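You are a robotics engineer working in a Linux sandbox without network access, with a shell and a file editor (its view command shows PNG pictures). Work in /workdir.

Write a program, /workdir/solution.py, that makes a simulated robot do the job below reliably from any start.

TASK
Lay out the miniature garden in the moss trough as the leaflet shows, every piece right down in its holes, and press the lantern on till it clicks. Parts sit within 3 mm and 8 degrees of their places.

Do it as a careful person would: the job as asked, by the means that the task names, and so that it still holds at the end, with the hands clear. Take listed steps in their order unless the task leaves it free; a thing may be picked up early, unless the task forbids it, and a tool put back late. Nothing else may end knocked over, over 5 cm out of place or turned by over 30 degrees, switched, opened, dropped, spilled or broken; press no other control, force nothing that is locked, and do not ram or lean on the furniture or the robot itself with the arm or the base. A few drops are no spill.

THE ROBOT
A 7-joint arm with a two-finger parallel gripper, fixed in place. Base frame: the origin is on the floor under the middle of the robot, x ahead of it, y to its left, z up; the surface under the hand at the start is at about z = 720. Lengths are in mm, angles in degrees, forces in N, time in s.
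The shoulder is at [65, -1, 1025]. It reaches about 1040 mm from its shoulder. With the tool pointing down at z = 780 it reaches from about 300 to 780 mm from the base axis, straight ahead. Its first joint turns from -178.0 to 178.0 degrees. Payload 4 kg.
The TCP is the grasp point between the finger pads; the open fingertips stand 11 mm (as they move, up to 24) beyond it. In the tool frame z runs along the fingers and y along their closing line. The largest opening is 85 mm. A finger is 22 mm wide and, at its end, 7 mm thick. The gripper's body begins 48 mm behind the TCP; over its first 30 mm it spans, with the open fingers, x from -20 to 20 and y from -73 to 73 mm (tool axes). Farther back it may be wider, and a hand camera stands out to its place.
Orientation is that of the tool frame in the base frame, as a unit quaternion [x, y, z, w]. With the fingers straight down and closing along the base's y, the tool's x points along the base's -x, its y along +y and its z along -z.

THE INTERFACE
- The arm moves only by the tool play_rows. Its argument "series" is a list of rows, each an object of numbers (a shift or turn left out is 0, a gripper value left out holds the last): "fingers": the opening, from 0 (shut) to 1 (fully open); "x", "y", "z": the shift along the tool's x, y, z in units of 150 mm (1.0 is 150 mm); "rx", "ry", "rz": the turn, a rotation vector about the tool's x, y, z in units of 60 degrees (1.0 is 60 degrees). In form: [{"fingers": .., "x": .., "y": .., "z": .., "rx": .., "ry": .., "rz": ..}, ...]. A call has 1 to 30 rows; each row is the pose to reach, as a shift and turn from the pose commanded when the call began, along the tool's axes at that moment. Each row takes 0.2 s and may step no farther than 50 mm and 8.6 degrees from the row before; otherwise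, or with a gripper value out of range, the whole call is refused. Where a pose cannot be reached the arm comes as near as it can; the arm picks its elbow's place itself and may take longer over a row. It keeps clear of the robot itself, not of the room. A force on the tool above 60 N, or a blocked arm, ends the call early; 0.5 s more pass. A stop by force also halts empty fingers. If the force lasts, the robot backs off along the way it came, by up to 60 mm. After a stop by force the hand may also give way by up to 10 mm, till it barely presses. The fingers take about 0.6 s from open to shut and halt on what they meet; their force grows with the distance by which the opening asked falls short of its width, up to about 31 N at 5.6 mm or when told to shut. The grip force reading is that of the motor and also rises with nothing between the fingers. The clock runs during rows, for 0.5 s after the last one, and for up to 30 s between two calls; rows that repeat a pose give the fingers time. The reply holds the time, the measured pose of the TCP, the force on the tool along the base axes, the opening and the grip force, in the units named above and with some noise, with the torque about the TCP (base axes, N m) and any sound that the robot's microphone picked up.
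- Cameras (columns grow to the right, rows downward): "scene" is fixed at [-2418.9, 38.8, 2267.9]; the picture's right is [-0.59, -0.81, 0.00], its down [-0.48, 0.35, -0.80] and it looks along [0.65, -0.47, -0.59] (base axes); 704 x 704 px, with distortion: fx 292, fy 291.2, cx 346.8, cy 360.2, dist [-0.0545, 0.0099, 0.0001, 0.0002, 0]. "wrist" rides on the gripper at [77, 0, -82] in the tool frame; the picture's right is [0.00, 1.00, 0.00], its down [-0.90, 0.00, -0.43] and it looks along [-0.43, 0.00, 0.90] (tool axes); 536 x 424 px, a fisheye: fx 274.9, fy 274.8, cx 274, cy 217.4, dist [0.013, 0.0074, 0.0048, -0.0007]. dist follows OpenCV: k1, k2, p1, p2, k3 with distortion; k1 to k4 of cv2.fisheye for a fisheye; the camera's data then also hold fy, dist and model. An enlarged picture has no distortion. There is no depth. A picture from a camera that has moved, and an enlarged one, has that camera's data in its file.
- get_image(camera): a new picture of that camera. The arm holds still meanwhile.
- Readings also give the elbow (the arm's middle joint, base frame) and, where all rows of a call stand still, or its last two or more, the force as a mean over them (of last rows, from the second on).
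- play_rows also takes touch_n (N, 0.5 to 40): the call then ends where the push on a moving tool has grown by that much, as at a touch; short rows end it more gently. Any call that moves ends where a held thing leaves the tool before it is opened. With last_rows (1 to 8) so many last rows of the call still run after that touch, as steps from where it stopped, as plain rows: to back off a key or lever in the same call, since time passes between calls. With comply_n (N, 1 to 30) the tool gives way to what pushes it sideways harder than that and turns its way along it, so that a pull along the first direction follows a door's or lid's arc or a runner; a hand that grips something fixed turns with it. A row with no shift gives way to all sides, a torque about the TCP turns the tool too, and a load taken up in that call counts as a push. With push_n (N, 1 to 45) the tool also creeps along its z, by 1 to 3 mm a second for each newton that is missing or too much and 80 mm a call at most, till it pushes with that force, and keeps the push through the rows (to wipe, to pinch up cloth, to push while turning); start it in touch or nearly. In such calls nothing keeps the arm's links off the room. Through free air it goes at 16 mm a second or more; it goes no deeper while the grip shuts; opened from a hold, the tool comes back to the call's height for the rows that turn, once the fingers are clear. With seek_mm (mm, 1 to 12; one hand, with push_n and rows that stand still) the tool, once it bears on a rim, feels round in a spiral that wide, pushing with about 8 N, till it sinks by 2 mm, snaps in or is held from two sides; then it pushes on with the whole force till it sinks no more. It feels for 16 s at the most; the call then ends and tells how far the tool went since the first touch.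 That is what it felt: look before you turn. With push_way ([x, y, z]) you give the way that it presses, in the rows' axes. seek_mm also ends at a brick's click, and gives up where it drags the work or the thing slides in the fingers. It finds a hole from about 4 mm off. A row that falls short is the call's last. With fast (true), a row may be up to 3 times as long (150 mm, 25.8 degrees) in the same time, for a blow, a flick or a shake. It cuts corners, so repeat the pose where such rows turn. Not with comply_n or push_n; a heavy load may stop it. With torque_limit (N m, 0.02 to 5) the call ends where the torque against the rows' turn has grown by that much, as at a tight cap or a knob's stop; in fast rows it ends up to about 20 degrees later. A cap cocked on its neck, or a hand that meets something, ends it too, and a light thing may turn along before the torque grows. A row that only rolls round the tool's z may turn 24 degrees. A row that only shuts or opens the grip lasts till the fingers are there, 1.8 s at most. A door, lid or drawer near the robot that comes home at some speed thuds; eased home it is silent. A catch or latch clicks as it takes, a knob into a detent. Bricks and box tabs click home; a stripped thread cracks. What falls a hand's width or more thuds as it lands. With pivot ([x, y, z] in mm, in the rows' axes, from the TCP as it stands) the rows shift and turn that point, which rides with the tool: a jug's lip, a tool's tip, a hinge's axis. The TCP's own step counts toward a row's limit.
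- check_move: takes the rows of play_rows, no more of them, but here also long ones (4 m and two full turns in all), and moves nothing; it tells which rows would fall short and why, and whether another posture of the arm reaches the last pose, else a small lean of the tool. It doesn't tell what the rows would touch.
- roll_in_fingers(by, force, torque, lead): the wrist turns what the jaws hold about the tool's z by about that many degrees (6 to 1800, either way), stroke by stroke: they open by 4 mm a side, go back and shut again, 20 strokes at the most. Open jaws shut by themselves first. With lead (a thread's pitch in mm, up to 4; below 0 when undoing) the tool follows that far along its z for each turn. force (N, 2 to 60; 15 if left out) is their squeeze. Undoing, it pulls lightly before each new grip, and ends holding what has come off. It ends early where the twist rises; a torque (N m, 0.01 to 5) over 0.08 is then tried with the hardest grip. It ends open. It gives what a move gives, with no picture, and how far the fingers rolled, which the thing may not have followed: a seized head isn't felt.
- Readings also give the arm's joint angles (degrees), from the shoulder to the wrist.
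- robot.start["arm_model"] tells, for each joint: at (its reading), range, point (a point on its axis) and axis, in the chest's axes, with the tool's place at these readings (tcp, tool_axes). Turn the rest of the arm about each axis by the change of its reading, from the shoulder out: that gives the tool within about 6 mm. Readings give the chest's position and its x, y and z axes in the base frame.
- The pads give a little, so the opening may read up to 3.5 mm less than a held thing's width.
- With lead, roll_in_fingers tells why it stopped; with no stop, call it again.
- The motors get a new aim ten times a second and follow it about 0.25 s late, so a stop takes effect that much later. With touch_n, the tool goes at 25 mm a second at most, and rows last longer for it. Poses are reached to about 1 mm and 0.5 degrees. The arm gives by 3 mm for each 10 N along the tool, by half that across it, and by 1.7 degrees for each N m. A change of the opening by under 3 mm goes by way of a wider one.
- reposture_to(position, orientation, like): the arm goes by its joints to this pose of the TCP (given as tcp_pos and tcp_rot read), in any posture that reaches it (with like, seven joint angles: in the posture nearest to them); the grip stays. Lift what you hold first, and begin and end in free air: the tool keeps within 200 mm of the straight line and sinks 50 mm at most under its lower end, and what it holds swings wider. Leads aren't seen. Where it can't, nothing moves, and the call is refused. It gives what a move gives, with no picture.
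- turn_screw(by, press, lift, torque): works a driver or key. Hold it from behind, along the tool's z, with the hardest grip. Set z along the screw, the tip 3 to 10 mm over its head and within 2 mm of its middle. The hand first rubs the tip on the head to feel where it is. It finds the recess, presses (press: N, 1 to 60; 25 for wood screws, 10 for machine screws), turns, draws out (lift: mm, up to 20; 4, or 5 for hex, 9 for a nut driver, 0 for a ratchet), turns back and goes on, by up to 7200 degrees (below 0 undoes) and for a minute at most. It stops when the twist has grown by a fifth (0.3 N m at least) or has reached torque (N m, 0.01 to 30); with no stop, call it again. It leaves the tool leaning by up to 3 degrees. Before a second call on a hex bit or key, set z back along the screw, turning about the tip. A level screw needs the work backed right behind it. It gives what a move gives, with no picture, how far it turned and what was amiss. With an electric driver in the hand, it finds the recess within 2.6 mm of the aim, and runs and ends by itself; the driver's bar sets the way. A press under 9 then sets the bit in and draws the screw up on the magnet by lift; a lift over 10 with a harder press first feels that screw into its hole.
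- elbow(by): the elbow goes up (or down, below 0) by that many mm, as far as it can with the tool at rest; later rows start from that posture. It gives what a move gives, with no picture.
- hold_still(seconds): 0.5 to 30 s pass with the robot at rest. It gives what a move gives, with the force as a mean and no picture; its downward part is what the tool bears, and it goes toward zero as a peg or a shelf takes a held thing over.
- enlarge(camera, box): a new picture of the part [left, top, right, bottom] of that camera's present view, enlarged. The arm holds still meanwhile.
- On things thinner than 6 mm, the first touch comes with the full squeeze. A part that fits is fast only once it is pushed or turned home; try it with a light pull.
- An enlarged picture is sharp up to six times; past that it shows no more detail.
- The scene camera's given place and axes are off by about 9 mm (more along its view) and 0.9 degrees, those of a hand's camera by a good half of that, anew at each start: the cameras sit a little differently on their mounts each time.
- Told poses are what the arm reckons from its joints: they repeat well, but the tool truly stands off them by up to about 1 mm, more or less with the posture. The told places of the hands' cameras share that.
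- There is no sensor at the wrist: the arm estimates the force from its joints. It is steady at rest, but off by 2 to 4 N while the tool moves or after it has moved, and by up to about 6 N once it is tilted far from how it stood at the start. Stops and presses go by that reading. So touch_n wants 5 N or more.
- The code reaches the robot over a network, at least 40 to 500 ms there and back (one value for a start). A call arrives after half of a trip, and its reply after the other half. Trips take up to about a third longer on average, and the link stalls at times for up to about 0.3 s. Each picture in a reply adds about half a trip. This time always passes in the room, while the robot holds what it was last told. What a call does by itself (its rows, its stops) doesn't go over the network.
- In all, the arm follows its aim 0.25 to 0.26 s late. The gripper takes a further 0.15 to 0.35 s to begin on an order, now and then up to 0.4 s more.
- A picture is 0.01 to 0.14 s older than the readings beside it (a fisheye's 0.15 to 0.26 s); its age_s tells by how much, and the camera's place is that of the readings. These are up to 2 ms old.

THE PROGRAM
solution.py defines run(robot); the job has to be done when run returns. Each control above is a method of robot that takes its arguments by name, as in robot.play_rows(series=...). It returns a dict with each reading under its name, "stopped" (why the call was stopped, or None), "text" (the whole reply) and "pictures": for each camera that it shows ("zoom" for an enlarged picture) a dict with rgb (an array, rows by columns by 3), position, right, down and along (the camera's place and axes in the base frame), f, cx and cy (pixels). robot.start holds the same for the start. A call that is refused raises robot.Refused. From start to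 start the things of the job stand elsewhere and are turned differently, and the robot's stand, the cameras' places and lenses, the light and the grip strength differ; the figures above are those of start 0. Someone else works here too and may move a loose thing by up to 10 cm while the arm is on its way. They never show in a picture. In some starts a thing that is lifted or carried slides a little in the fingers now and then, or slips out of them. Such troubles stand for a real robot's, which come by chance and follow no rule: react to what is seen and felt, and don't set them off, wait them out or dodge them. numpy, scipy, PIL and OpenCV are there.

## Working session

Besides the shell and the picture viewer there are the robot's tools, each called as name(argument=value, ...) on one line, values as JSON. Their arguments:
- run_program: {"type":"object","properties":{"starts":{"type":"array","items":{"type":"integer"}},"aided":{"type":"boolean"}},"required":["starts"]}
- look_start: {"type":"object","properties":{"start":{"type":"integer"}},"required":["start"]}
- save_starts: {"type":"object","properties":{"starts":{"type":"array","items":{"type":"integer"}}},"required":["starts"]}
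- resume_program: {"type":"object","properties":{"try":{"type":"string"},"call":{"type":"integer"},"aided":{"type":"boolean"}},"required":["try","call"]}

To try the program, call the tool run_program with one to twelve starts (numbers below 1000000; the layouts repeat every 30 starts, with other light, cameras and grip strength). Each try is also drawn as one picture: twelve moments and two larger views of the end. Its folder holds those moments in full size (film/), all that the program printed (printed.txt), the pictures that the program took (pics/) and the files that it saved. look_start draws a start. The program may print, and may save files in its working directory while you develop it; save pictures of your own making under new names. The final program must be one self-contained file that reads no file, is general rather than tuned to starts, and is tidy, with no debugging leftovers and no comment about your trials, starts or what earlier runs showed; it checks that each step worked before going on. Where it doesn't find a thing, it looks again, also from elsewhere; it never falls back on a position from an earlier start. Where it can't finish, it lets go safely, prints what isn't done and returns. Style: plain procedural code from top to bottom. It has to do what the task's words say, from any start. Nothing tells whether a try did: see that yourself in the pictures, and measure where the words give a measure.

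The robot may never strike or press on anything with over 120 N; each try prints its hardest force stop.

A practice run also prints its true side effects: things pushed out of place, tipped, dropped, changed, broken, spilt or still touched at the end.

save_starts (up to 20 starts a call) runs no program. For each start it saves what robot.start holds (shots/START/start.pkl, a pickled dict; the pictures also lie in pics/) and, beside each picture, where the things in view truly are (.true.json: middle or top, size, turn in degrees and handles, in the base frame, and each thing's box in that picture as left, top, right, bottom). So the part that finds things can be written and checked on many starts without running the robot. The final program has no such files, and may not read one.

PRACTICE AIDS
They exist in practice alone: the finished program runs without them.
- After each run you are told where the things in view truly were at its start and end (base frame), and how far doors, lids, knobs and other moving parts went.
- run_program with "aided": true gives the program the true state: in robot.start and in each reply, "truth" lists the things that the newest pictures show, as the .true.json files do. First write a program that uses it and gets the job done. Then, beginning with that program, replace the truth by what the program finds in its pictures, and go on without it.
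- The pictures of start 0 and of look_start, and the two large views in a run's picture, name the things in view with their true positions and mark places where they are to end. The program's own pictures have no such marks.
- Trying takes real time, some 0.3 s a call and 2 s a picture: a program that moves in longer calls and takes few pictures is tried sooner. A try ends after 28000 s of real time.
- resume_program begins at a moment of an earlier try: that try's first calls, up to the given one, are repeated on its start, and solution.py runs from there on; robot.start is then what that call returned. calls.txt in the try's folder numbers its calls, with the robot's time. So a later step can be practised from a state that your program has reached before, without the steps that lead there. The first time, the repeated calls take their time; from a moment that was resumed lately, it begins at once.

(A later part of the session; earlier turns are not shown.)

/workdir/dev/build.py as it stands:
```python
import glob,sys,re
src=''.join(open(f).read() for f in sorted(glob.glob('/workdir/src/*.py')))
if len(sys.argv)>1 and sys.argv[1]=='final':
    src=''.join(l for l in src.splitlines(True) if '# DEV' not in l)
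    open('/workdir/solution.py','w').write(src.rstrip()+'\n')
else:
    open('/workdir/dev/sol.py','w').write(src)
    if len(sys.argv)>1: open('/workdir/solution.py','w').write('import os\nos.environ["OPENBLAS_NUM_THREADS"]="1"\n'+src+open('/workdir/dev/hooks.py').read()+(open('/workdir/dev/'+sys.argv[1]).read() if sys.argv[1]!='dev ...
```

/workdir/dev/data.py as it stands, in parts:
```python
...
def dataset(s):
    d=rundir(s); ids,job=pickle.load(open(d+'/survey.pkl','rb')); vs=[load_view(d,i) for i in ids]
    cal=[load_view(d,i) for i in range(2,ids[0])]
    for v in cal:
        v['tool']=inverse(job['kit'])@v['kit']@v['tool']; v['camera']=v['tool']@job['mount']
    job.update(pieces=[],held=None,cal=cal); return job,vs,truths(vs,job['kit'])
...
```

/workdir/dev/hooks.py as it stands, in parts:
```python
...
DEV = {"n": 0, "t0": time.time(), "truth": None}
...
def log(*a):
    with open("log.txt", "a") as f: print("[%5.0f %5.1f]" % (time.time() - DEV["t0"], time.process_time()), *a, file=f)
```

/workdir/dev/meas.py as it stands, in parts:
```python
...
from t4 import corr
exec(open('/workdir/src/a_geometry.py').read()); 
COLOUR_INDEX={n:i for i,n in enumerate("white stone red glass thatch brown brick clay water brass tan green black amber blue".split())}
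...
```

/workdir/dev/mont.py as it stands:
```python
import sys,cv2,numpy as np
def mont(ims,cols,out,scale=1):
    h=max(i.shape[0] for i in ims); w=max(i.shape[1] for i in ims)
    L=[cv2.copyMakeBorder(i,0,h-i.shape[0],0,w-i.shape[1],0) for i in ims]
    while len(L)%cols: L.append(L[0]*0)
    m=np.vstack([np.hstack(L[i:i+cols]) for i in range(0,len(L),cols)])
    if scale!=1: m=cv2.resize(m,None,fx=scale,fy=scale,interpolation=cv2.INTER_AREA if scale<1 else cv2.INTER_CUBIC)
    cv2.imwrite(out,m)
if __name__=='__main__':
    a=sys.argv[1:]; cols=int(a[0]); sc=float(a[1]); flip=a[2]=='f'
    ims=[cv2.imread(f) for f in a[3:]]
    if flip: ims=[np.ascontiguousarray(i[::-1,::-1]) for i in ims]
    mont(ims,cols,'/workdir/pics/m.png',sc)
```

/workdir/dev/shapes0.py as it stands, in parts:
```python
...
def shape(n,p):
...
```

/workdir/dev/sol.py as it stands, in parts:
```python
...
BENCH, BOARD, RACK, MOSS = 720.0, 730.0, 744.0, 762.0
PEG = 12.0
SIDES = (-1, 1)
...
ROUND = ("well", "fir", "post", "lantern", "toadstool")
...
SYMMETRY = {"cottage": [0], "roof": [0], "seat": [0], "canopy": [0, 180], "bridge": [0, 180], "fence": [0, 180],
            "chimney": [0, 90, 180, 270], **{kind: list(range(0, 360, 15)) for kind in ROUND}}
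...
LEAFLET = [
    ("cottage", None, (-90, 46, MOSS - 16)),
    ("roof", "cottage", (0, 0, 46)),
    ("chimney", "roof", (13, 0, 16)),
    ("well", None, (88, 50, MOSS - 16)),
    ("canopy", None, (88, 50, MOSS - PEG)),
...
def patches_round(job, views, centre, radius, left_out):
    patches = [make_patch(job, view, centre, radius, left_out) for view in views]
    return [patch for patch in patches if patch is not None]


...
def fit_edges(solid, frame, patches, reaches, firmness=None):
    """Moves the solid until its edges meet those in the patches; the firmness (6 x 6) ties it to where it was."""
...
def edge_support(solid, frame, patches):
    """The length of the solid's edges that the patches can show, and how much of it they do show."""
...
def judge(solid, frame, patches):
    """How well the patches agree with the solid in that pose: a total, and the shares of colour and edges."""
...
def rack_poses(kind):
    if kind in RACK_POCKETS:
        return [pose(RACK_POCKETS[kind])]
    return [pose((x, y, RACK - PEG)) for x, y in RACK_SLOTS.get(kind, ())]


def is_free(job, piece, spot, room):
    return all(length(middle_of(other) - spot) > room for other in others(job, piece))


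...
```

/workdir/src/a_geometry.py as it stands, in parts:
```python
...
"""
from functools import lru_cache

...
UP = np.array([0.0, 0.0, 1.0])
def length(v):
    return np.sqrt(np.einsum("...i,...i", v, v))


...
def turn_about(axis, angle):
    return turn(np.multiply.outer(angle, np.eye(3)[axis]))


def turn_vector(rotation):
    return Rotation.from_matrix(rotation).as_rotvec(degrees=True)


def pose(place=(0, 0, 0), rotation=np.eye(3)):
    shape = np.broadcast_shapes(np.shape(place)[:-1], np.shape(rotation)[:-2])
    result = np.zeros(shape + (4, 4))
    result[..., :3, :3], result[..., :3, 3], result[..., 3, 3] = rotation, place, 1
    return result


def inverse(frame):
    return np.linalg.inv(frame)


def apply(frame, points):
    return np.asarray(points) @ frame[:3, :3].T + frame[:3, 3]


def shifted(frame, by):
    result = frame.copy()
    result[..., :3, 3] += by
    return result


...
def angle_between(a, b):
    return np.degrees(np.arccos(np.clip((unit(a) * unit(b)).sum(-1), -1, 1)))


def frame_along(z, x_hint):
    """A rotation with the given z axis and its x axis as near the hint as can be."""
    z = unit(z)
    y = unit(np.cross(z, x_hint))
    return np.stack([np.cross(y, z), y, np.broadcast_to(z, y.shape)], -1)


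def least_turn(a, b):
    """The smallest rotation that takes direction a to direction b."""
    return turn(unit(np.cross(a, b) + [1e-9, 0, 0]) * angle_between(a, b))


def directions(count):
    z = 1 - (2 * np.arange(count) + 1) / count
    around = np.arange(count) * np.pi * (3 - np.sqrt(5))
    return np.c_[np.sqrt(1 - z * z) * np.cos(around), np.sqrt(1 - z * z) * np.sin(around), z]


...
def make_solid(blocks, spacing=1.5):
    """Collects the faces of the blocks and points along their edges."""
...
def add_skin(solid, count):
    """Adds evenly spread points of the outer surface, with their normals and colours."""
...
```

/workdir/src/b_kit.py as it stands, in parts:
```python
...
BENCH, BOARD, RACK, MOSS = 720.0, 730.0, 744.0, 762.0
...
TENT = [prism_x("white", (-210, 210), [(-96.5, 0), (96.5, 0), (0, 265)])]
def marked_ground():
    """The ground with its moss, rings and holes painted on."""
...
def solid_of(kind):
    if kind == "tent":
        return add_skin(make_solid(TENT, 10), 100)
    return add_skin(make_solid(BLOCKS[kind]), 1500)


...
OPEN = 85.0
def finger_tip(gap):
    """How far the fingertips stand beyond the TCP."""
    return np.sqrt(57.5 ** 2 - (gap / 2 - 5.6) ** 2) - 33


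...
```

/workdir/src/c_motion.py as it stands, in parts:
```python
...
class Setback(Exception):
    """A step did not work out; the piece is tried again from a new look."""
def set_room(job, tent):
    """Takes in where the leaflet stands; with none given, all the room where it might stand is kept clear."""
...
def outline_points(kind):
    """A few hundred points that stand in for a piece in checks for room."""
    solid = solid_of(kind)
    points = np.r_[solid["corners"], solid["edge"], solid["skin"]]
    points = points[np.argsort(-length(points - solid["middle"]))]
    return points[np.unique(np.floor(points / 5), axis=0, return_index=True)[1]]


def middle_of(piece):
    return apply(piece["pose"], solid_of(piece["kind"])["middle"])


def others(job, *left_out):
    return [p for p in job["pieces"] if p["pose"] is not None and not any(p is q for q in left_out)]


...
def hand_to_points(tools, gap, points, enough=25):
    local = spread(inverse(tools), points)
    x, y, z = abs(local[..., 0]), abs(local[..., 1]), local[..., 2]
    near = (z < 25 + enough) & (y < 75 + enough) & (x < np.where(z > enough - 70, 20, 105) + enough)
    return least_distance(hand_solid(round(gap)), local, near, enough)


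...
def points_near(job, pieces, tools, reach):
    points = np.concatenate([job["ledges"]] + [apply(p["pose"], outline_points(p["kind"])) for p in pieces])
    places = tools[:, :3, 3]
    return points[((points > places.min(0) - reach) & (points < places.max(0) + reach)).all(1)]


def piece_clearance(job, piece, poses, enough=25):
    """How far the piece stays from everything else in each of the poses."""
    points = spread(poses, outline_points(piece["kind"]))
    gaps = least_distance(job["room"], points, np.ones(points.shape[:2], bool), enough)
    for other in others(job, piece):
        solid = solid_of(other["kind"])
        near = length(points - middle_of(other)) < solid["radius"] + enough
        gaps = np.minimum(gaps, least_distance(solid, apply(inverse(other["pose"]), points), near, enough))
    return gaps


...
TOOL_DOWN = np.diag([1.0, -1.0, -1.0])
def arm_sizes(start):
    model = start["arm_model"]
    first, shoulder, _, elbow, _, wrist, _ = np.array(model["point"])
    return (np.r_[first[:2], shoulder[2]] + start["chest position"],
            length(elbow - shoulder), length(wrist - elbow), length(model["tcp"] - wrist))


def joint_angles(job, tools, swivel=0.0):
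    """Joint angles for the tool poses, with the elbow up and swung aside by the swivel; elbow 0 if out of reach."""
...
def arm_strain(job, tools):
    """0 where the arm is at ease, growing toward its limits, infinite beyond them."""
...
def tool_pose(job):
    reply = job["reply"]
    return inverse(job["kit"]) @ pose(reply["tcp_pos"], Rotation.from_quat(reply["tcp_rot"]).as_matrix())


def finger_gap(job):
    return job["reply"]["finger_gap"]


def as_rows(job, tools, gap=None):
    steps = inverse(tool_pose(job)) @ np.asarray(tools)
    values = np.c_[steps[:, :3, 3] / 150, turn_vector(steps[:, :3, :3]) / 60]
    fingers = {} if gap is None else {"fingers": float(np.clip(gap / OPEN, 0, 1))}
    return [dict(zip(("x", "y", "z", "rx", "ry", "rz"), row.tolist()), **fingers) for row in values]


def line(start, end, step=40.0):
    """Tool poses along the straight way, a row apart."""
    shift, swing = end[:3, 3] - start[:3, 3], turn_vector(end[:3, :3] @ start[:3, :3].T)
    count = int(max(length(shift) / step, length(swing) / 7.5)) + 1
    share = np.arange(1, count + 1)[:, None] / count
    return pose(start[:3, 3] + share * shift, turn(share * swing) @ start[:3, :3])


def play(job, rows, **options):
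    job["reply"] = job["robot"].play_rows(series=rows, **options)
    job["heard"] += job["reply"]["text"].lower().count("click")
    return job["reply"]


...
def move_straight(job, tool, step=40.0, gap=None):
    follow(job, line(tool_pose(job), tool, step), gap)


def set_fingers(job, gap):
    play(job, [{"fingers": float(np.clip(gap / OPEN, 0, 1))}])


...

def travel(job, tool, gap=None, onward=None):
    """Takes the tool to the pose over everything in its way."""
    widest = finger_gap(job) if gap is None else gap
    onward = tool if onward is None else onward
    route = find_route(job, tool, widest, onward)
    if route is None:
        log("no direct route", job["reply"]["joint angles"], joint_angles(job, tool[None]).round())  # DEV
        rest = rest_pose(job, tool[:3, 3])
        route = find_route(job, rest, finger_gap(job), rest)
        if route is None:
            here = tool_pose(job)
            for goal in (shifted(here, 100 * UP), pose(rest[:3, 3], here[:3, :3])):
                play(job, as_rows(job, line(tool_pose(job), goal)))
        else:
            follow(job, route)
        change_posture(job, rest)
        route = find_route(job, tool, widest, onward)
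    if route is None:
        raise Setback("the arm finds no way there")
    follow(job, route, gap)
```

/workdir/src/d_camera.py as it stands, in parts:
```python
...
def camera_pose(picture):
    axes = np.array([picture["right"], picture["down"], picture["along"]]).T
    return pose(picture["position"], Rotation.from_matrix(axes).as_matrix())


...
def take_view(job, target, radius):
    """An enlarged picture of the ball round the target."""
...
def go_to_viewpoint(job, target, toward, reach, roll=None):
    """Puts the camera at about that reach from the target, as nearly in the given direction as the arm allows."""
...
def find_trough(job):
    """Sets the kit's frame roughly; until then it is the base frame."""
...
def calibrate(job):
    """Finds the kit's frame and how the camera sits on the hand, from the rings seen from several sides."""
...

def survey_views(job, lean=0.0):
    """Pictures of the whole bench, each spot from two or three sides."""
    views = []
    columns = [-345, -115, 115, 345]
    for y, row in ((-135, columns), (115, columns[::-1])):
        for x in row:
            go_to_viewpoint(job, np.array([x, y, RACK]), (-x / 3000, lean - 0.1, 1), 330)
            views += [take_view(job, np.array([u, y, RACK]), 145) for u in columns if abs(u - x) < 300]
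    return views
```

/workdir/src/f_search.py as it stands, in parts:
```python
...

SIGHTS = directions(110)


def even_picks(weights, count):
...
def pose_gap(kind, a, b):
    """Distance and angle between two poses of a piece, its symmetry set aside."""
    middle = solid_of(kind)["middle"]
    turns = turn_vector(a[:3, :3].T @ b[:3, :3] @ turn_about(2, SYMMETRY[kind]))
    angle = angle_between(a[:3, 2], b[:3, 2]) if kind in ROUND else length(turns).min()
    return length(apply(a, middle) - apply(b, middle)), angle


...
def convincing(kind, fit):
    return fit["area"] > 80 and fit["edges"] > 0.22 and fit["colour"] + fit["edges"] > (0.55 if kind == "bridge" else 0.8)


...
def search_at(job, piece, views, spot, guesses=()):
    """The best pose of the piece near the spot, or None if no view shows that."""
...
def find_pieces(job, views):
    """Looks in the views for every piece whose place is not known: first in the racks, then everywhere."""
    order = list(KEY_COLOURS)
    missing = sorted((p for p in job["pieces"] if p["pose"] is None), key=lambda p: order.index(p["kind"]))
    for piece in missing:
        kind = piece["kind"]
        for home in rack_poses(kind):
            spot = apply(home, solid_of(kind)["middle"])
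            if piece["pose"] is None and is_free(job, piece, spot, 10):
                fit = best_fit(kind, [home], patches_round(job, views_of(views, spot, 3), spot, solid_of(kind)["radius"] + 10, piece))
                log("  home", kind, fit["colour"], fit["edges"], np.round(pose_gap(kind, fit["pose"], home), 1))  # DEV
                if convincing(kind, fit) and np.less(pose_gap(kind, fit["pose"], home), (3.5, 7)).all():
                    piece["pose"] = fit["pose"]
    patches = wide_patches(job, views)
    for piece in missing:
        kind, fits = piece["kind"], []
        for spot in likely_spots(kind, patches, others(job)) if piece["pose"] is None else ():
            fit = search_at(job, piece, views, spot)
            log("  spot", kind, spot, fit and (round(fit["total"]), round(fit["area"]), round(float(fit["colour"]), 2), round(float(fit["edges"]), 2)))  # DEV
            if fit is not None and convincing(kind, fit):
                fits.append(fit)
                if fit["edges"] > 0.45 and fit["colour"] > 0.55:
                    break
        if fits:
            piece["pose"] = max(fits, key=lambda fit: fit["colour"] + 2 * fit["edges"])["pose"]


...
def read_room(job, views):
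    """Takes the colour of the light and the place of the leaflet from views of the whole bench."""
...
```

```bash
cd /workdir && cat > src/g_planning.py <<'E'
# ---------------------------------------------------------------- choosing grips

# Ways to grip each piece: the axis along which the fingers close, the width there, the point that the pads
# have to cover (across, up), and how much less welcome that is than the best way.
GRIPS = {
    "cottage": [("x", 50.8, 0, 43, 0), ("y", 40.6, 0, 43, 0), ("x", 50.8, 0, 22, 1), ("y", 40.6, 0, 22, 1)],
    "roof": [("x", 56, 0, 20, 0), ("y", 52, 0, 13, 0.3)],
    "chimney": [("y", 10, 0, 30, 0), ("y", 10, 0, 20, 1)],
    "well": [("y", 32, 0, 27, 0), ("y", 32, 0, 14, 1)],
    "canopy": [("x", 56, 0, 59, 0), ("y", 34, 0, 57, 0.3), ("x", 55.8, 0, 40, 0.5)],
    "bridge": [("y", 24, 0, 22, 0), ("x", 56, 0, 14, 1.5), ("x", 56, -7, 14, 2), ("x", 56, 7, 14, 2)],
    "fir": [("y", 30, 0, 42.3, 0), ("y", 36, 0, 26.3, 0.3), ("y", 22, 0, 57.3, 1)],
    "post": [("y", 12, 0, 42, 0), ("y", 12, 0, 33, 0)],
    "lantern": [("y", 19, 0, 20.7, 0)],
    "toadstool": [("y", 24.4, 0, 33, 0)],
    "seat": [("y", 16, 0, 23, 0), ("x", 40, 3, 24, 0), ("x", 40, 6.4, 31, 0.7), ("x", 40, -3, 22.5, 0.7)],
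    "fence": [("y", 4, 0, 29.5, 0), ("x", 52, 0, 29.5, 3), ("x", 54, -2, 13.5, 3), ("x", 54, 2, 13.5, 3)],
}
# Turns about its x axis in which a piece can be put down on flat ground for a new grip.
RESTING = {"cottage": (0, 90, -90), "roof": (0, 27, -27), "chimney": (0, 90), "well": (0, 90), "canopy": (75,),
           "bridge": (90,), "fir": (104,), "post": (93,), "lantern": (0, 84), "toadstool": (73,),
           "seat": (83, -83), "fence": (90,)}
DEPTHS = {"cottage": 16, "roof": 8, "chimney": 22, "well": 16, "lantern": 8}
SPARE_SPOTS = [(x * s, y, RACK) for s in SIDES for x, y in ((270, -40), (270, 5), (270, 55), (285, -80), (325, -25))]
APPROACH = 55.0
PICK_SPARE, RELEASE_SPARE = 13.0, 8.0
REGRIP_COST = 5.0


def backed(tools, by):
    return shifted(tools, -by * tools[..., :3, 2])


@lru_cache(None)
def grips(kind):
    """Tool poses in the piece's frame that grip it cleanly, with their widths and costs."""
    tools, widths, costs = [], [], []
    flips = [0] if 180 in SYMMETRY[kind] else [0, 180]
    flip, lean, depth, aside = [a.ravel() for a in np.meshgrid(flips, np.arange(-180, 180, 7.5), [3.5, 6.5, 11], [-6.5, 0, 6.5])]
    for axis, width, across, up, cost in GRIPS[kind]:
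        rotations = turn_about(2, flip + 90 * (axis == "x")) @ TOOL_DOWN @ turn_about(1, lean)
        point = (0, across, up) if axis == "x" else (across, 0, up)
        trial = pose(point, rotations) @ pose(np.c_[aside, 0 * aside, depth - finger_tip(width)])
        clean = hand_to_points(trial, width, outline_points(kind), 3) > -0.7
        for back in (0, 15, 30):
            clean &= hand_to_points(backed(trial, back), width + RELEASE_SPARE, outline_points(kind), 3) > 2.5
        tools.append(trial[clean])
        widths.append(np.full(clean.sum(), width))
        costs.append((cost + np.interp(depth, [3.5, 6.5, 11], [2, 0.5, 0]) + abs(aside) / 6)[clean])
    return np.concatenate(tools), np.concatenate(widths), np.concatenate(costs)


def grip_costs(job, piece, frames, spare, wanted=True):
    """For each grip, the least cost of having the hand on the piece in one of the frames, and which frame that is."""
    local, widths, _ = grips(piece["kind"])
    tools = frames[:, None] @ local
    lean = angle_between(tools[..., :3, 2], -UP)
    costs = np.full(lean.shape, np.inf)
    points = points_near(job, others(job, piece), frames, 230)
    offset = points - apply(frames[0], solid_of(piece["kind"])["middle"])
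    points = points[offset[:, 2] > 0.3 * length(offset[:, :2]) - 60]
    for width in np.unique(widths):
        index = np.flatnonzero(wanted & (widths == width) & (lean < 68))
        if not len(index):
            continue
        trial = tools.reshape(-1, 4, 4)[index]
        cost, room = 2 * arm_strain(job, trial) + (lean.ravel()[index] / 36) ** 2, np.full(len(index), 9.0)
        for back, lift, gap in ((0, 0, width), (0, 0, width + spare), (20, 0, width + spare), (45, 0, width + spare), (0, 18, width)):
            moved = shifted(backed(trial, back), lift * UP)
            for check in (partial(hand_to_room, job), partial(hand_to_points, points=points)):
                alive = np.isfinite(cost) & (room > 1.2)
                room[alive] = np.minimum(room[alive], check(moved[alive], gap, enough=9))
        costs.flat[index] = np.where(room > 1.2, cost + 3 * np.exp((1.2 - room) / 1.8), np.inf)
    return costs.min(0), frames[costs.argmin(0)]


def same_poses(kind, frame):
    """All poses that look the same; for a round piece one of them has a level y axis."""
    if kind in ROUND:
        frame = pose(frame[:3, 3], frame_along(frame[:3, 2], UP + [1e-4, 0, 0]))
    return frame @ pose(rotation=turn_about(2, SYMMETRY[kind]))


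def hole_stops(kind, frame, **more):
    """A piece may be let go right down in its holes or, where the fingers are in the way, partly in."""
    depth = DEPTHS.get(kind, PEG)
    return [dict(frames=same_poses(kind, shifted(frame, short * UP)), depth=depth - short, short=short, cost=cost, **more)
            for short, cost in ((0, 0), (0.3 * depth, 2), (0.55 * depth, 3.5))]


def spare_stops(job, piece):
    """Places on the racks where the piece can be put down for a new grip."""
    kind, solid, stops = piece["kind"], solid_of(piece["kind"]), []
    for home in rack_poses(kind):
        for spin in [0] if 180 in SYMMETRY[kind] else [0, 180]:
            frame = home @ pose(rotation=turn_about(2, spin))
            if piece_clearance(job, piece, np.array([shifted(frame, lift * UP) for lift in (0, 15, 30)]), room=False).min() > 4:
                stops += hole_stops(kind, frame, host=None, final=False)
    spots = [np.array(spot) for spot in SPARE_SPOTS if is_free(job, piece, np.array(spot), solid["radius"] + 20)]
    for spot in sorted(spots, key=lambda s: abs(length(apply(job["kit"], s)[:2]) - 480) + length(s - middle_of(piece)) / 4)[:2]:
        for tilt in RESTING[kind]:
            for rotation in turn_about(2, np.arange(0, 360, 45.0)) @ turn_about(0, tilt):
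                foot = np.r_[(rotation @ solid["middle"])[:2], (solid["corners"] @ rotation[2]).min()]
                frame = pose(spot - foot, rotation)
                if piece_clearance(job, piece, frame[None], room=False)[0] > 14:
                    frames = same_poses(kind, frame)[::12 if kind in ROUND else 1]
                    stops.append(dict(frames=frames, depth=0, short=0, cost=1, host=None, final=False))
    return stops


def plan_move(job, piece, goal, host):
    """The next move of the piece, straight to its goal or to a stop on the way: tool pose, width, stop, new pose."""
    local, widths, own = grips(piece["kind"])
    pick, picked = grip_costs(job, piece, same_poses(piece["kind"], piece["pose"]), PICK_SPARE)
    for failed in piece["failed"]:
        tools = picked @ local
        pick += 3 * np.exp(-length(tools[:, :3, 3] - failed[:3, 3]) / 30 - length(turn_vector(tools[:, :3, :3] @ failed[:3, :3].T)) / 25)
    if not np.isfinite(pick).any():
        raise Setback("there is no room to grip it")
    stops = hole_stops(piece["kind"], goal, host=host, final=True)
    tables = [grip_costs(job, piece, stop["frames"], RELEASE_SPARE, np.isfinite(pick)) for stop in stops]
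    if min((pick + own + costs).min() + stop["cost"] for stop, (costs, _) in zip(stops, tables)) > (pick + own).min() + REGRIP_COST + 1:
        stops += spare_stops(job, piece)
        tables = [grip_costs(job, piece, stop["frames"], RELEASE_SPARE if stop["final"] else PICK_SPARE) for stop in stops]
    leave = np.array([costs + own + stop["cost"] for stop, (costs, _) in zip(stops, tables)])
    final = np.array([stop["final"] for stop in stops])
    seated = np.maximum.accumulate([i * (stop["short"] == 0) for i, stop in enumerate(stops)])
    to_go = np.where(final, 0, np.inf)
    for _ in range(2):
        onward = (leave + to_go[:, None]).min(0)
        to_go = np.where(final, 0, [REGRIP_COST + (tables[i][0] + onward).min() for i in seated])
    total = pick + leave + to_go[:, None]
    if not np.isfinite(total).any():
        raise Setback("no grip brings it to its place")
    i, grip = np.unravel_index(total.argmin(), total.shape)
    log("plan", piece["kind"], "tilt %.0f" % angle_between(piece["pose"][:3, 2], UP), "total %.1f pick %.1f own %.1f leave %.1f togo %.1f" % (total.min(), pick[grip], own[grip], tables[i][0][grip], to_go[i]), "w", widths[grip], "lean %.0f -> %.0f" % (angle_between((picked[grip] @ local[grip])[:3, 2], -UP), angle_between((tables[i][1][grip] @ local[grip])[:3, 2], -UP)), "final" if final[i] else tables[i][1][grip][:3, 3].round(), "depth %.0f short %.0f" % (stops[i]["depth"], stops[i]["short"]))  # DEV
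    return dict(stops[i], start=picked[grip], end=tables[i][1][grip], grip=local[grip], width=widths[grip])


E
python3 - <<'E'
s=open('/workdir/src/a_geometry.py').read()
s=s.replace('import lru_cache','import lru_cache, partial')
s=s.replace('''def inverse(frame):
    return np.linalg.inv(frame)''','''def inverse(frame):
    rotation = np.swapaxes(frame[..., :3, :3], -1, -2)
    return pose(-(rotation @ frame[..., :3, 3:])[..., 0], rotation)''')
open('/workdir/src/a_geometry.py','w').write(s)
s=open('/workdir/src/c_motion.py').read()
s=s.replace('''def piece_clearance(job, piece, poses, enough=25):
    """How far the piece stays from everything else in each of the poses."""''','''def piece_clearance(job, piece, poses, room=True, enough=25):
    """How far the piece stays from the other pieces, and from the room, in each of the poses."""''').replace('np.ones(points.shape[:2], bool), enough)','np.full(points.shape[:2], room), enough)')
open('/workdir/src/c_motion.py','w').write(s)
E
python3 dev/build.py; cat > dev/pl.py <<'E'
from data import *
for s in [int(a) for a in sys.argv[1:] if a.isdigit()]:
    L=[]; sol.log=lambda *a:L.append(' '.join(map(str,a)))
    job,vs,TT=dataset(s); t=[t for t in TT if t['kind']=='tent'][0]; set_room(job,pose(np.r_[t['c'][:2],720],turn_about(2,t['yaw'])))
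    P=job['pieces']=[dict(g,failed=[],done=False) for g in pickle.load(open(f'/workdir/dev/gt/{s}.pkl','rb'))]; T0=time.process_time()
    for k,h,pl in LEAFLET:
        p=[p for p in P if p['kind']==k and not p['done']][0]; host=h and [p for p in P if p['kind']==h][0]; goal=(host['pose'] if h else np.eye(4))@pose(pl); t0=time.process_time()
        try: m=plan_move(job,p,goal,host); msg=L[-1]; c=float(msg.split()[5])
        except Setback as e: msg='FAIL %s %s %s'%(k,e,p['tilt']); c=99
        if c>6 or 'v' in sys.argv: print(s,'%.1fs'%(time.process_time()-t0),msg[5:],p['c'][:2].round(),flush=True)
        p.update(pose=goal,done=True)
    print(s,'time %.0f'%(time.process_time()-T0))
E
cd dev; python3 pl.py 6 v
```

```text
6 1.0s cottage tilt 13 total 0.3 pick 0.0 own 0.0 leave 0.2 togo 0.0 w 40.6 lean 2 -> 15 final depth 16 short 0 [-168. -177.]
6 0.4s roof tilt 0 total 1.9 pick 0.7 own 0.8 leave 0.4 togo 0.0 w 52 lean 15 -> 15 final depth 8 short 0 [-285.  184.]
6 0.2s chimney tilt 2 total 1.1 pick 0.1 own 0.5 leave 0.5 togo 0.0 w 10 lean 2 -> 0 final depth 22 short 0 [-215.  -86.]
6 0.5s well tilt 23 total 4.1 pick 0.4 own 1.6 leave 2.1 togo 0.0 w 32 lean 20 -> 37 final depth 16 short 0 [425.  58.]
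6 0.2s canopy tilt 72 total 8.0 pick 1.1 own 2.0 leave 4.9 togo 0.0 w 56.0 lean 14 -> 60 final depth 12 short 0 [ 334. -156.]
6 0.2s bridge tilt 1 total 2.7 pick 0.5 own 2.0 leave 0.2 togo 0.0 w 24 lean 1 -> 0 final depth 12 short 0 [393. -60.]
6 5.1s fir tilt 104 total 15.0 pick 0.8 own 0.8 leave 0.9 togo 11.4 w 36 lean 31 -> 31 [-255.  -50.  769.] depth 0 short 0 [-358.  245.]
6 7.3s post tilt 0 total 0.1 pick 0.0 own 0.0 leave 0.0 togo 0.0 w 12 lean 0 -> 0 final depth 12 short 0 [-416. -130.]
6 1.9s lantern tilt 4 total 0.2 pick 0.1 own 0.0 leave 0.1 togo 0.0 w 19 lean 4 -> 0 final depth 8 short 0 [-208.  -39.]
6 3.0s toadstool tilt 1 total 0.1 pick 0.0 own 0.0 leave 0.0 togo 0.0 w 24.4 lean 1 -> 0 final depth 12 short 0 [  90. -136.]
6 5.3s toadstool tilt 158 total 21.3 pick 5.3 own 3.1 leave 2.6 togo 9.3 w 24.4 lean 63 -> 25 [-306.  -80.  747.] depth 0 short 0 [ 205. -192.]
6 1.6s seat tilt 81 total 16.9 pick 2.8 own 3.8 leave 10.3 togo 0.0 w 40 lean 19 -> 68 final depth 12 short 0 [-334. -168.]
6 0.3s fence tilt 1 total 0.4 pick 0.2 own 0.0 leave 0.2 togo 0.0 w 4 lean 1 -> 0 final depth 12 short 0 [320. -34.]
6 0.2s fence tilt 2 total 1.4 pick 0.2 own 0.5 leave 0.7 togo 0.0 w 4 lean 13 -> 15 final depth 12 short 0 [320. -89.]
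6 0.3s fence tilt 0 total 0.3 pick 0.2 own 0.0 leave 0.2 togo 0.0 w 4 lean 0 -> 0 final depth 12 short 0 [222. -89.]
6 time 27
```

```bash
cd /workdir && python3 - <<'E'
s=open('src/g_planning.py').read()
s=s.replace('''2 * arm_strain(job, trial) + (lean.ravel()[index] / 36) ** 2''','''2 * arm_strain(job, trial) + lean_cost(trial)''').replace('(lean < 68)','(lean < 66)')
s=s.replace('''def grip_costs(job, piece, frames, spare, wanted=True):''','''def lean_cost(tools):
    lean = angle_between(tools[..., :3, 2], -UP)
    return (lean / 38) ** 2 + (lean / 57) ** 8


def grip_costs(job, piece, frames, spare, wanted):''')
a=s.index('def plan_move'); b=s.index('    leave = np.array(')
s=s[:a]+'''def best_move(job, piece, stops, wanted):
    """The first move on the cheapest way to a final stop, with up to two new grips on the way."""
    local, widths, own = grips(piece["kind"])
    pick, picked = grip_costs(job, piece, same_poses(piece["kind"], piece["pose"]), PICK_SPARE, wanted)
    for failed in piece["failed"]:
        apart = inverse(failed) @ picked @ local
        pick += 3 * np.exp(-length(apart[:, :3, 3]) / 30 - length(turn_vector(apart[:, :3, :3])) / 25)
    tables = [grip_costs(job, piece, stop["frames"], RELEASE_SPARE if stop["final"] else PICK_SPARE, wanted) for stop in stops]
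'''+s[b:]
s=s.replace('''    if not np.isfinite(total).any():
        raise Setback("no grip brings it to its place")
''','').replace('''    log("plan", piece["kind"], "tilt''','''    note = ("plan", piece["kind"], "tilt''').replace('''grip=local[grip], width=widths[grip])
''','''grip=local[grip], width=widths[grip], cost=total.min())


def plan_move(job, piece, goal, host):
    """Tries the plain grips from above, then all grips, then a way over a stop on the racks."""
    local, _, own = grips(piece["kind"])
    stops = hole_stops(piece["kind"], goal, host=host, final=True)
    move = best_move(job, piece, stops[:1], own + lean_cost(local) < own.min() + 1.3)
    if move["cost"] > 3.5:
        move = best_move(job, piece, stops, lean_cost(local) < 7)
    if move["cost"] > REGRIP_COST + 3:
        move = best_move(job, piece, stops + spare_stops(job, piece), True)
    if not np.isfinite(move["cost"]):
        raise Setback("there is no room to grip it")
    log(*job["note"])  # DEV
    return move
''').replace('    note = ("plan"','    job["note"] = ("plan"')
s=s.replace('''    return [dict(frames=same_poses(kind, shifted(frame, short * UP)), depth''','''    frames = same_poses(kind, frame)[::2 if kind in ROUND else 1]
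    return [dict(frames=shifted(frames, short * UP), depth''')
open('src/g_planning.py','w').write(s)

s=open('src/d_camera.py').read()
a=s.index('def survey_views')
s=s[:a]+'''def look_round(job, target, radius, reach, lean):
    """Views of the target from three sides, other ones each time."""
    views = []
    for heading in job["random"].uniform(0, 120) + np.array([0, 120, 240]):
        try:
            go_to_viewpoint(job, target, turn_about(2, heading) @ turn_about(1, lean) @ UP, reach)
        except Setback:
            continue
        views.append(take_view(job, target, radius))
    return views


'''
open('src/d_camera.py','w').write(s)

s=open('src/f_search.py').read()
s+='''def survey(job):
    views = [view for tile in TILES for view in look_round(job, tile, 145, 330, 23)]
    read_room(job, views)
    find_pieces(job, views)


def inspect(job, piece):
    """Looks closely at where the piece was last seen and takes its pose from that; false if it is not there."""
    spot = middle_of(piece)
    fit = search_at(job, piece, look_round(job, spot, solid_of(piece["kind"])["radius"] + 40, 230, 36), spot, [piece["pose"]])
    found = fit is not None and convincing(piece["kind"], fit)
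    log("inspect", piece["kind"], found, fit and "%.2f %.2f" % (fit["colour"], fit["edges"]), fit and dev_error(job, piece["kind"], fit["pose"]))  # DEV
    piece.update(pose=fit["pose"] if found else None, last_seen=spot)
    return found


def locate(job, piece):
    """Makes sure of the piece's pose; if it is gone, searches outward from where it was."""
    if piece["pose"] is not None and inspect(job, piece):
        return
    spot, views = np.r_[piece["last_seen"][:2], RACK], []
    for tile in [spot] + sorted(TILES, key=lambda tile: length(tile - spot)):
        views = views[-3:] + look_round(job, tile, 145, 330, 23)
        find_pieces(job, views)
        if piece["pose"] is not None and inspect(job, piece):
            return
    raise Setback("it is nowhere to be seen")


'''
s=s.replace('SIGHTS = directions(110)\n','''SIGHTS = directions(110)
TILES = [np.array([-side * x, side * 130, RACK]) for side in SIDES for x in (-350, -120, 120, 350)]
''')
s=s.replace('''                log("  home", kind, fit["colour"], fit["edges"], np.round(pose_gap(kind, fit["pose"], home), 1))  # DEV
''','')
open('src/f_search.py','w').write(s)

s=open('src/c_motion.py').read()
s=s.replace('''    onward = tool if onward is None else onward
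''','''    onward = tool if onward is None else onward
    raise_elbow(job)
''').replace('''def travel(job''','''def raise_elbow(job):
    """Keeps the elbow up, away from the furniture, as the plans assume."""
    shoulder, upper, _, _ = job["arm"]
    sag = shoulder[2] + upper * np.cos(np.radians(joint_angles(job, tool_pose(job)[None])[0, 1])) - job["reply"]["elbow"][2]
    if sag > 25:
        log("elbow", sag, job["reply"]["joint angles"])  # DEV
        with suppress(job["robot"].Refused):
            job["reply"] = job["robot"].elbow(by=float(sag))
        log("  now", job["reply"]["joint angles"])  # DEV


def travel(job''')
open('src/c_motion.py','w').write(s)
s=open('src/a_geometry.py').read()
s=s.replace('from functools','from contextlib import suppress\nfrom functools')
open('src/a_geometry.py','w').write(s)
s=open('src/b_kit.py').read()
s=s.replace('''    if kind == "tent":
        return add_skin(make_solid(TENT, 10), 100)
''','')
open('src/b_kit.py','w').write(s)
E
cat > src/h_work.py <<'E'
# ---------------------------------------------------------------- moving a piece

def firm(shift, swing):
    return np.diag([shift] * 3 + [swing] * 3)


def close_fit(job, piece, view, frame):
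    """The piece's pose in one view. If it is about where expected, what one view cannot tell well is kept."""
    solid = solid_of(piece["kind"])
    patches = patches_round(job, [view], apply(frame, solid["middle"]), solid["radius"] + 18, piece)
    loose = judge(solid, fit_edges(solid, frame, patches, (6, 4, 2.5, 1.5, 1), firm(0.1, 0.02)), patches)
    tight = judge(solid, fit_edges(solid, frame, patches, (2.5, 1.5, 1, 0.7), firm(4, 0.3)), patches)
    log("   close", "loose %.2f %.2f tight %.2f %.2f" % (loose["colour"], loose["edges"], tight["colour"], tight["edges"]), *[((apply(f["pose"], solid["middle"]) - apply(frame, solid["middle"])) @ patches[0]["camera"][:3, :3], turn_vector(f["pose"][:3, :3] @ frame[:3, :3].T) @ view["tool"][:3, :3]) for f in (loose, tight)])  # DEV
    return tight if tight["edges"] > loose["edges"] - 0.05 else loose


def pick_up(job, piece, move):
    kind, gap = piece["kind"], move["width"] + PICK_SPARE
    tool = move["start"] @ move["grip"]
    piece["failed"].append(tool)
    travel(job, backed(tool, APPROACH), min(OPEN, gap + 30), onward=tool)
    fit = close_fit(job, piece, take_view(job, middle_of(piece), solid_of(kind)["radius"] + 20), move["start"])
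    if not convincing(kind, fit) or np.greater(pose_gap(kind, fit["pose"], move["start"]), (4, 8)).any():
        raise Setback("it is not where it was")
    piece["pose"] = shifted(move["start"], apply(fit["pose"], solid_of(kind)["middle"]) - middle_of(piece))
    tool = piece["pose"] @ move["grip"]
    set_fingers(job, gap)
    play(job, as_rows(job, np.r_[line(tool_pose(job), tool, 5), [tool, tool]]), touch_n=7)
    if length(tool_pose(job)[:3, 3] - tool[:3, 3]) > 2.5:
        raise Setback("the fingers met something")
    set_fingers(job, 0)
    log("   grip", finger_gap(job), move["width"], job["reply"]["gripper_force"], job["reply"]["force"])  # DEV
    if not max(move["width"] - 4, 1.5) < finger_gap(job) < move["width"] + 2.5:
        raise Setback("the fingers did not close on it as planned")
    job.update(held=piece, hold=inverse(move["grip"]), held_gap=finger_gap(job))
    move_straight(job, shifted(tool, (DEPTHS.get(kind, PEG) + 8) * UP), 6)


def check_hold(job):
    if finger_gap(job) < max(0.5 * job["held_gap"], job["held_gap"] - 8):
        raise Setback("it slipped out of the fingers")


def marks_near(spot):
    """The rings and holes round the spot, as a solid."""
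    return make_solid([block for block in marked_ground() if block[0] in ("cream", "hole", "board")
                       and length(block[1] - spot).max() < 110])


def sight_target(job, piece, move, view):
    """Where the piece has to go, as this view shows the holes or the piece that it goes on."""
    host, end = move["host"], move["end"]
    mouth = end[:3, 3] + move["depth"] * UP
    solid, frame = (marks_near(mouth), np.eye(4)) if host is None else (solid_of(host["kind"]), host["pose"])
    patches = patches_round(job, [view], mouth, 75, host)
    seen = fit_edges(solid, frame, patches, (2, 1.4, 1, 0.7), np.diag([2, 2, 4, 1e4, 1e4, 2]))
    log("   target", apply(seen @ inverse(frame), mouth) - mouth, turn_vector((seen @ inverse(frame))[:3, :3])[2].round(2), np.round(edge_support(solid, seen, patches)))  # DEV
    return seen @ inverse(frame) @ end


def take_aim(job, piece, move):
    """Sees how the piece sits in the fingers and where its holes are; gives the tool pose that seats it."""
    check_hold(job)
    kind, tool = piece["kind"], tool_pose(job)
    piece["pose"] = tool @ job["hold"]
    view = take_view(job, (middle_of(piece) + move["end"][:3, 3]) / 2, 68)
    fit = close_fit(job, piece, view, piece["pose"])
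    if not convincing(kind, fit) or fit["edges"] < 0.4:
        fit = search_at(job, piece, [view], middle_of(piece), [fit["pose"]]) or fit
        log("   searched in hand %.2f %.2f" % (fit["colour"], fit["edges"]))  # DEV
        poses = same_poses(kind, fit["pose"])
        fit["pose"] = poses[length(turn_vector(poses[:, :3, :3] @ piece["pose"][:3, :3].T)).argmin()]
    if not convincing(kind, fit) or pose_gap(kind, fit["pose"], move["end"])[1] > 25:
        raise Setback("it has shifted too far in the fingers")
    log("   in hand", dev_error(job, kind, fit["pose"]))  # DEV
    piece["pose"], job["hold"] = fit["pose"], inverse(view["tool"]) @ fit["pose"]
    end = sight_target(job, piece, move, view) if move["depth"] else move["end"]
    if kind in ROUND:
        end = pose(end[:3, 3], least_turn(piece["pose"][:3, 2], end[:3, 2]) @ piece["pose"][:3, :3])
    return end @ inverse(job["hold"])


def lower(job, tool, beyond, force):
    """Goes down slowly till something is felt; tells how far above the tool pose that was."""
    play(job, as_rows(job, line(tool_pose(job), shifted(tool, -beyond * UP), 1.3)[:30]), touch_n=force)
    log("   lower", (tool_pose(job) - tool)[:3, 3], job["reply"]["force"], job["reply"]["stopped"], job["heard"])  # DEV
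    return tool_pose(job)[2, 3] - tool[2, 3]


def feel_way_in(job, tool, force):
    down = (-UP @ tool_pose(job)[:3, :3]).tolist()
    play(job, [{}] * 8, push_n=force, seek_mm=3, push_way=down)
    log("   seek", (tool_pose(job) - tool)[:3, 3], job["reply"]["force"], job["reply"]["text"][:300])  # DEV
    return tool_pose(job)[2, 3] - tool[2, 3]


def let_go(job):
    set_fingers(job, finger_gap(job) + RELEASE_SPARE)
    job["held"] = None
    move_straight(job, backed(tool_pose(job), APPROACH), 10)


def put_down(job, piece, move):
    tool = move["end"] @ move["grip"]
    travel(job, shifted(tool, (move["depth"] + 22) * UP), onward=tool)
    tool = take_aim(job, piece, move)
    for attempt in range(3):
        move_straight(job, shifted(tool, (move["depth"] + 4) * UP), 8)
        if move["depth"]:
            tool = take_aim(job, piece, move)
            move_straight(job, shifted(tool, (move["depth"] + 3) * UP), 4)
        left = lower(job, tool, 2.5 if move["depth"] and not move["short"] else 0, 6)
        if left > max(3, move["depth"] - 4):
            left = feel_way_in(job, tool, 10)
        if left < 3:
            break
    else:
        raise Setback("it does not go into its holes")
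    if piece["kind"] == "lantern" and move["final"]:
        lower(job, tool_pose(job), 12, 28)
    piece["pose"] = shifted(move["end"], -move["short"] * UP)
    let_go(job)
    piece["failed"].pop()


def recover(job):
    """Gets the hand free: sets down what it still holds, or notes that it is lost, and rises."""
    piece = job["held"]
    if piece is not None:
        piece.update(pose=None, last_seen=tool_pose(job)[:3, 3])
    with suppress(Setback):
        let_go(job)


def goal_of(step):
    return (np.eye(4) if step["host"] is None else step["host"]["pose"]) @ pose(step["place"])


def sits_right(piece, goal):
    shift, swing = pose_gap(piece["kind"], piece["pose"], goal)
    return shift < 2.2 and swing < 6


def place_piece(job, piece, step):
    for _ in range(9):
        dev_mark(job)  # DEV
        try:
            locate(job, piece)
            goal = goal_of(step)
            if sits_right(piece, goal):
                log("PLACED", piece["kind"], middle_of(piece) - apply(goal, solid_of(piece["kind"])["middle"]), pose_gap(piece["kind"], piece["pose"], goal)[1])  # DEV
                piece.update(pose=goal, done=True)
                return True
            move = plan_move(job, piece, goal, step["host"])
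            pick_up(job, piece, move)
            put_down(job, piece, move)
        except Setback as reason:
            print(f"{piece['kind']}: {reason}")
            log("SETBACK", piece["kind"], reason)  # DEV
            recover(job)
    return False


def start_job(robot):
    start = robot.start
    job = {"robot": robot, "reply": start, "arm": arm_sizes(start), "lens": start["pictures"]["wrist"], "kit": np.eye(4),
           "held": None, "heard": 0, "tint": (0, 0), "random": np.random.default_rng(0),
           "pieces": [{"kind": kind, "pose": None, "last_seen": np.array([0, 0, MOSS]), "failed": [], "done": False}
                      for kind, _, _ in LEAFLET]}
    job["mount"] = job["told_mount"] = inverse(tool_pose(job)) @ camera_pose(job["lens"])
    return job


def run(robot):
    job = start_job(robot)
    if not dev_resume(job):
        find_trough(job)
        set_room(job, None)
        calibrate(job)
        survey(job)
    for piece, (kind, host, place) in zip(job["pieces"], LEAFLET):
        host = next((p for p in job["pieces"] if p["kind"] == host), None)
        if not piece["done"] and (host is None or host["done"]):
            place_piece(job, piece, {"host": host, "place": place})
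E
cat > dev/hooks.py <<'E'

import pickle, time
np.set_printoptions(suppress=True, linewidth=200, precision=1, legacy="1.25")
DEV = {"n": 0, "t0": time.time(), "truth": None, "calls": 0, "t": 0}
NAMES={'model cottage':'cottage','thatched roof':'roof','brick chimney':'chimney','post lantern':'lantern','model lamp post':'post','model fir tree':'fir','spotted toadstool':'toadstool','stone well':'well','well canopy':'canopy','arched bridge':'bridge','garden seat':'seat','picket fence':'fence'}
def dev_view(job, view, reply):
    DEV["n"] += 1; view["id"] = DEV["n"]; DEV["truth"] = reply.get("truth")
    os.makedirs("views", exist_ok=True)
    d = dict(view, rgb=cv2.imencode(".png", view["rgb"], [cv2.IMWRITE_PNG_COMPRESSION, 1])[1], truth=reply.get("truth"), kit=job["kit"], pieces=job["pieces"], held=job["held"], tint=job["tint"])
    pickle.dump(d, open("views/%03d.pkl" % DEV["n"], "wb"))
def log(*a):
    with open("log.txt", "a") as f: print("[%4.0f c%d v%d]" % (DEV["t"], DEV["calls"], DEV["n"]), " ".join(str(round(x, 2)) if isinstance(x, float) else str(x) for x in a).replace("array", ""), file=f)
    if os.path.exists("/workdir/STOP") or os.path.exists("STOP"): raise KeyError("stop")
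def dev_error(job, kind, frame):
    c = apply(frame, solid_of(kind)["middle"]); s = "at %s tilt %.0f" % (c.round(), angle_between(frame[:3, 2], UP))
    T = [(c - apply(inverse(job["kit"]), t["centre"]), t.get("tilt", 0)) for t in DEV["truth"] or [] if NAMES.get(t["name"]) == kind]
    return s + (" err %s true tilt %d" % min(T, key=lambda t: length(t[0])) if T else "")
def dev_mark(job):
    os.makedirs("marks", exist_ok=True)
    pickle.dump({k: v for k, v in job.items() if k not in ("robot", "reply")}, open("marks/%d.pkl" % DEV["calls"], "wb"))
def dev_resume(job):
    if job["reply"]["t"] < 1: return False
    path = open("/workdir/RESUME").read().strip(); job.update(pickle.load(open(path, "rb"))); DEV["calls"] = int(path.split("/")[-1][:-4]); return True
class Counted:
    def __init__(s, r):
        s.r = r; s.Refused = r.Refused; s.start = r.start
        if r.start["t"] > 1: s.start = dict(pickle.load(open("/workdir/shots/0/start.pkl", "rb")), **{k: v for k, v in r.start.items() if k != "pictures"})
    def __getattr__(s, n):
        def f(**k):
            DEV["calls"] += 1; r = getattr(s.r, n)(**k); DEV["t"] = r.get("t", DEV["t"])
            with open("replies.txt", "a") as o: print(DEV["calls"], n, {a: b for a, b in k.items() if a != "series"}, len(k.get("series", [])), r["text"].replace("\n", " | ")[:900], file=o)
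            return r
        return f
real_run = run
def run(robot):
    try: real_run(Counted(robot))
    except KeyError as e:
        if "stop" not in str(e): raise
        return
    log("END real %.0f cpu %.0f" % (time.time() - DEV["t0"], time.process_time()))
E
python3 dev/build.py dev; cd dev;  (python3 pl.py 0 1 2 3 4 5 6 > /tmp/a & python3 pl.py 7 8 9 10 11 12 >/tmp/b; wait); cat /tmp/a /tmp/b
```

```text
0 1.2s canopy tilt 89 total 10.9 pick 2.6 own 1.6 leave 6.7 togo 0.0 w 56.0 lean 29 -> 60 final depth 12 short 0 [419.  -5.]
0 2.0s seat tilt 98 total 18.5 pick 3.3 own 3.8 leave 3.7 togo 7.7 w 40 lean 55 -> 45 [-320.   15.  732.] depth 12 short 0 [-187. -158.]
0 time 6
1 0.1s bridge tilt 32 total 7.6 pick 3.2 own 1.6 leave 2.8 togo 0.0 w 24 lean 35 -> 38 final depth 12 short 0 [400. 140.]
1 1.8s seat tilt 84 total 13.9 pick 3.9 own 3.8 leave 4.3 togo 0.0 w 40 lean 54 -> 30 final depth 8 short 4 [-405.  -44.]
1 time 3
2 1.6s seat there is no room to grip it 67 [-384.  159.]
2 time 3
3 1.2s canopy tilt 89 total 13.3 pick 1.5 own 2.5 leave 0.3 togo 8.0 w 55.8 lean 1 -> 15 [246.  79. 747.] depth 0 short 0 [416.  96.]
3 0.6s bridge tilt 98 total 30.3 pick 0.2 own 2.5 leave 0.2 togo 26.4 w 56 lean 8 -> 15 [258.  17. 756.] depth 0 short 0 [ 150. -165.]
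3 1.8s seat there is no room to grip it 84 [-404.  -55.]
3 time 4
4 0.6s bridge tilt 170 total 35.7 pick 1.3 own 4.0 leave 3.0 togo 26.4 w 56 lean 39 -> 53 [282.  -7. 756.] depth 0 short 0 [444. -50.]
4 1.8s seat tilt 83 total 15.6 pick 4.8 own 2.3 leave 5.0 togo 0.0 w 40 lean 53 -> 30 final depth 5 short 7 [-229. -172.]
4 time 4
5 0.5s bridge tilt 94 total 18.3 pick 3.6 own 5.1 leave 6.1 togo 0.0 w 56 lean 43 -> 53 final depth 5 short 7 [ 248. -168.]
5 time 3
6 0.9s canopy tilt 72 total 8.2 pick 3.1 own 3.1 leave 2.1 togo 0.0 w 56.0 lean 35 -> 38 final depth 12 short 0 [ 334. -156.]
6 3.7s fir tilt 104 total 15.9 pick 0.8 own 0.8 leave 0.8 togo 12.5 w 36 lean 31 -> 31 [-255.  -50.  769.] depth 0 short 0 [-358.  245.]
6 4.1s toadstool tilt 158 total 22.0 pick 4.1 own 2.0 leave 5.6 togo 9.3 w 24.4 lean 31 -> 55 [-300.  -95.  747.] depth 0 short 0 [ 205. -192.]
6 2.0s seat tilt 81 total 18.9 pick 4.6 own 2.7 leave 9.6 togo 0.0 w 40 lean 24 -> 60 final depth 8 short 4 [-334. -168.]
6 time 12
7 1.2s canopy tilt 92 total 10.1 pick 0.6 own 0.0 leave 0.6 togo 8.0 w 56.0 lean 2 -> 15 [246.  79. 747.] depth 0 short 0 [383. 126.]
7 0.7s bridge tilt 91 total 20.2 pick 5.6 own 5.1 leave 6.0 togo 0.0 w 56 lean 54 -> 38 final depth 5 short 7 [ 304. -166.]
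7 1.9s seat tilt 82 total 13.9 pick 2.3 own 1.2 leave 2.6 togo 7.7 w 40 lean 33 -> 53 [-320.   15.  732.] depth 12 short 0 [ -74. -160.]
7 time 6
8 1.4s cottage tilt 16 total 6.8 pick 0.6 own 0.0 leave 1.0 togo 5.2 w 50.8 lean 22 -> 38 [-215.   85.  730.] depth 16 short 0 [-439.  -62.]
8 1.5s seat there is no room to grip it 84 [-282.  182.]
8 time 4
9 0.8s canopy tilt 75 total 13.8 pick 1.5 own 0.5 leave 1.8 togo 9.0 w 56.0 lean 39 -> 38 [246.  79. 747.] depth 0 short 0 [384. 162.]
9 1.0s bridge tilt 92 total 19.6 pick 5.5 own 5.1 leave 5.6 togo 0.0 w 56 lean 54 -> 38 final depth 5 short 7 [  99. -166.]
9 3.8s post tilt 68 total 6.6 pick 1.9 own 3.1 leave 1.6 togo 0.0 w 12 lean 23 -> 45 final depth 12 short 0 [-416. -132.]
9 1.9s seat tilt 85 total 27.0 pick 4.6 own 3.8 leave 0.1 togo 17.5 w 40 lean 2 -> 1 [-272.  -67.  749.] depth 0 short 0 [-405.  -22.]
9 time 8
10 1.1s canopy tilt 147 total 19.0 pick 1.5 own 1.6 leave 4.7 togo 10.3 w 55.8 lean 12 -> 60 [236.  55. 747.] depth 0 short 0 [422.  73.]
10 4.0s toadstool tilt 157 total 19.1 pick 2.4 own 2.0 leave 4.0 togo 9.7 w 24.4 lean 37 -> 47 [291.   5. 747.] depth 0 short 0 [438. -32.]
10 1.8s seat tilt 79 total 13.1 pick 2.3 own 3.8 leave 3.5 togo 0.0 w 40 lean 43 -> 38 final depth 5 short 7 [-185. -164.]
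10 time 8
11 1.3s canopy tilt 94 total 8.6 pick 3.4 own 0.5 leave 4.6 togo 0.0 w 56.0 lean 49 -> 45 final depth 12 short 0 [ 400. -117.]
11 0.8s bridge there is no room to grip it 38 [381. 150.]
11 1.8s seat tilt 84 total 16.7 pick 4.4 own 2.3 leave 2.3 togo 7.7 w 40 lean 47 -> 38 [-320.   15.  732.] depth 12 short 0 [-409.  -75.]
11 time 5
12 1.1s canopy tilt 102 total 11.1 pick 0.7 own 0.5 leave 0.1 togo 8.9 w 56.0 lean 20 -> 8 [304.  55. 747.] depth 0 short 0 [408. 103.]
12 6.9s post tilt 100 total 21.8 pick 0.7 own 3.1 leave 2.6 togo 14.4 w 12 lean 20 -> 27 [-315.  -80.  753.] depth 0 short 0 [-430.   -9.]
12 1.7s seat tilt 80 total 23.0 pick 2.5 own 2.3 leave 1.1 togo 16.1 w 40 lean 41 -> 37 [-272.  -67.  749.] depth 0 short 0 [-421. -115.]
12 time 10
```

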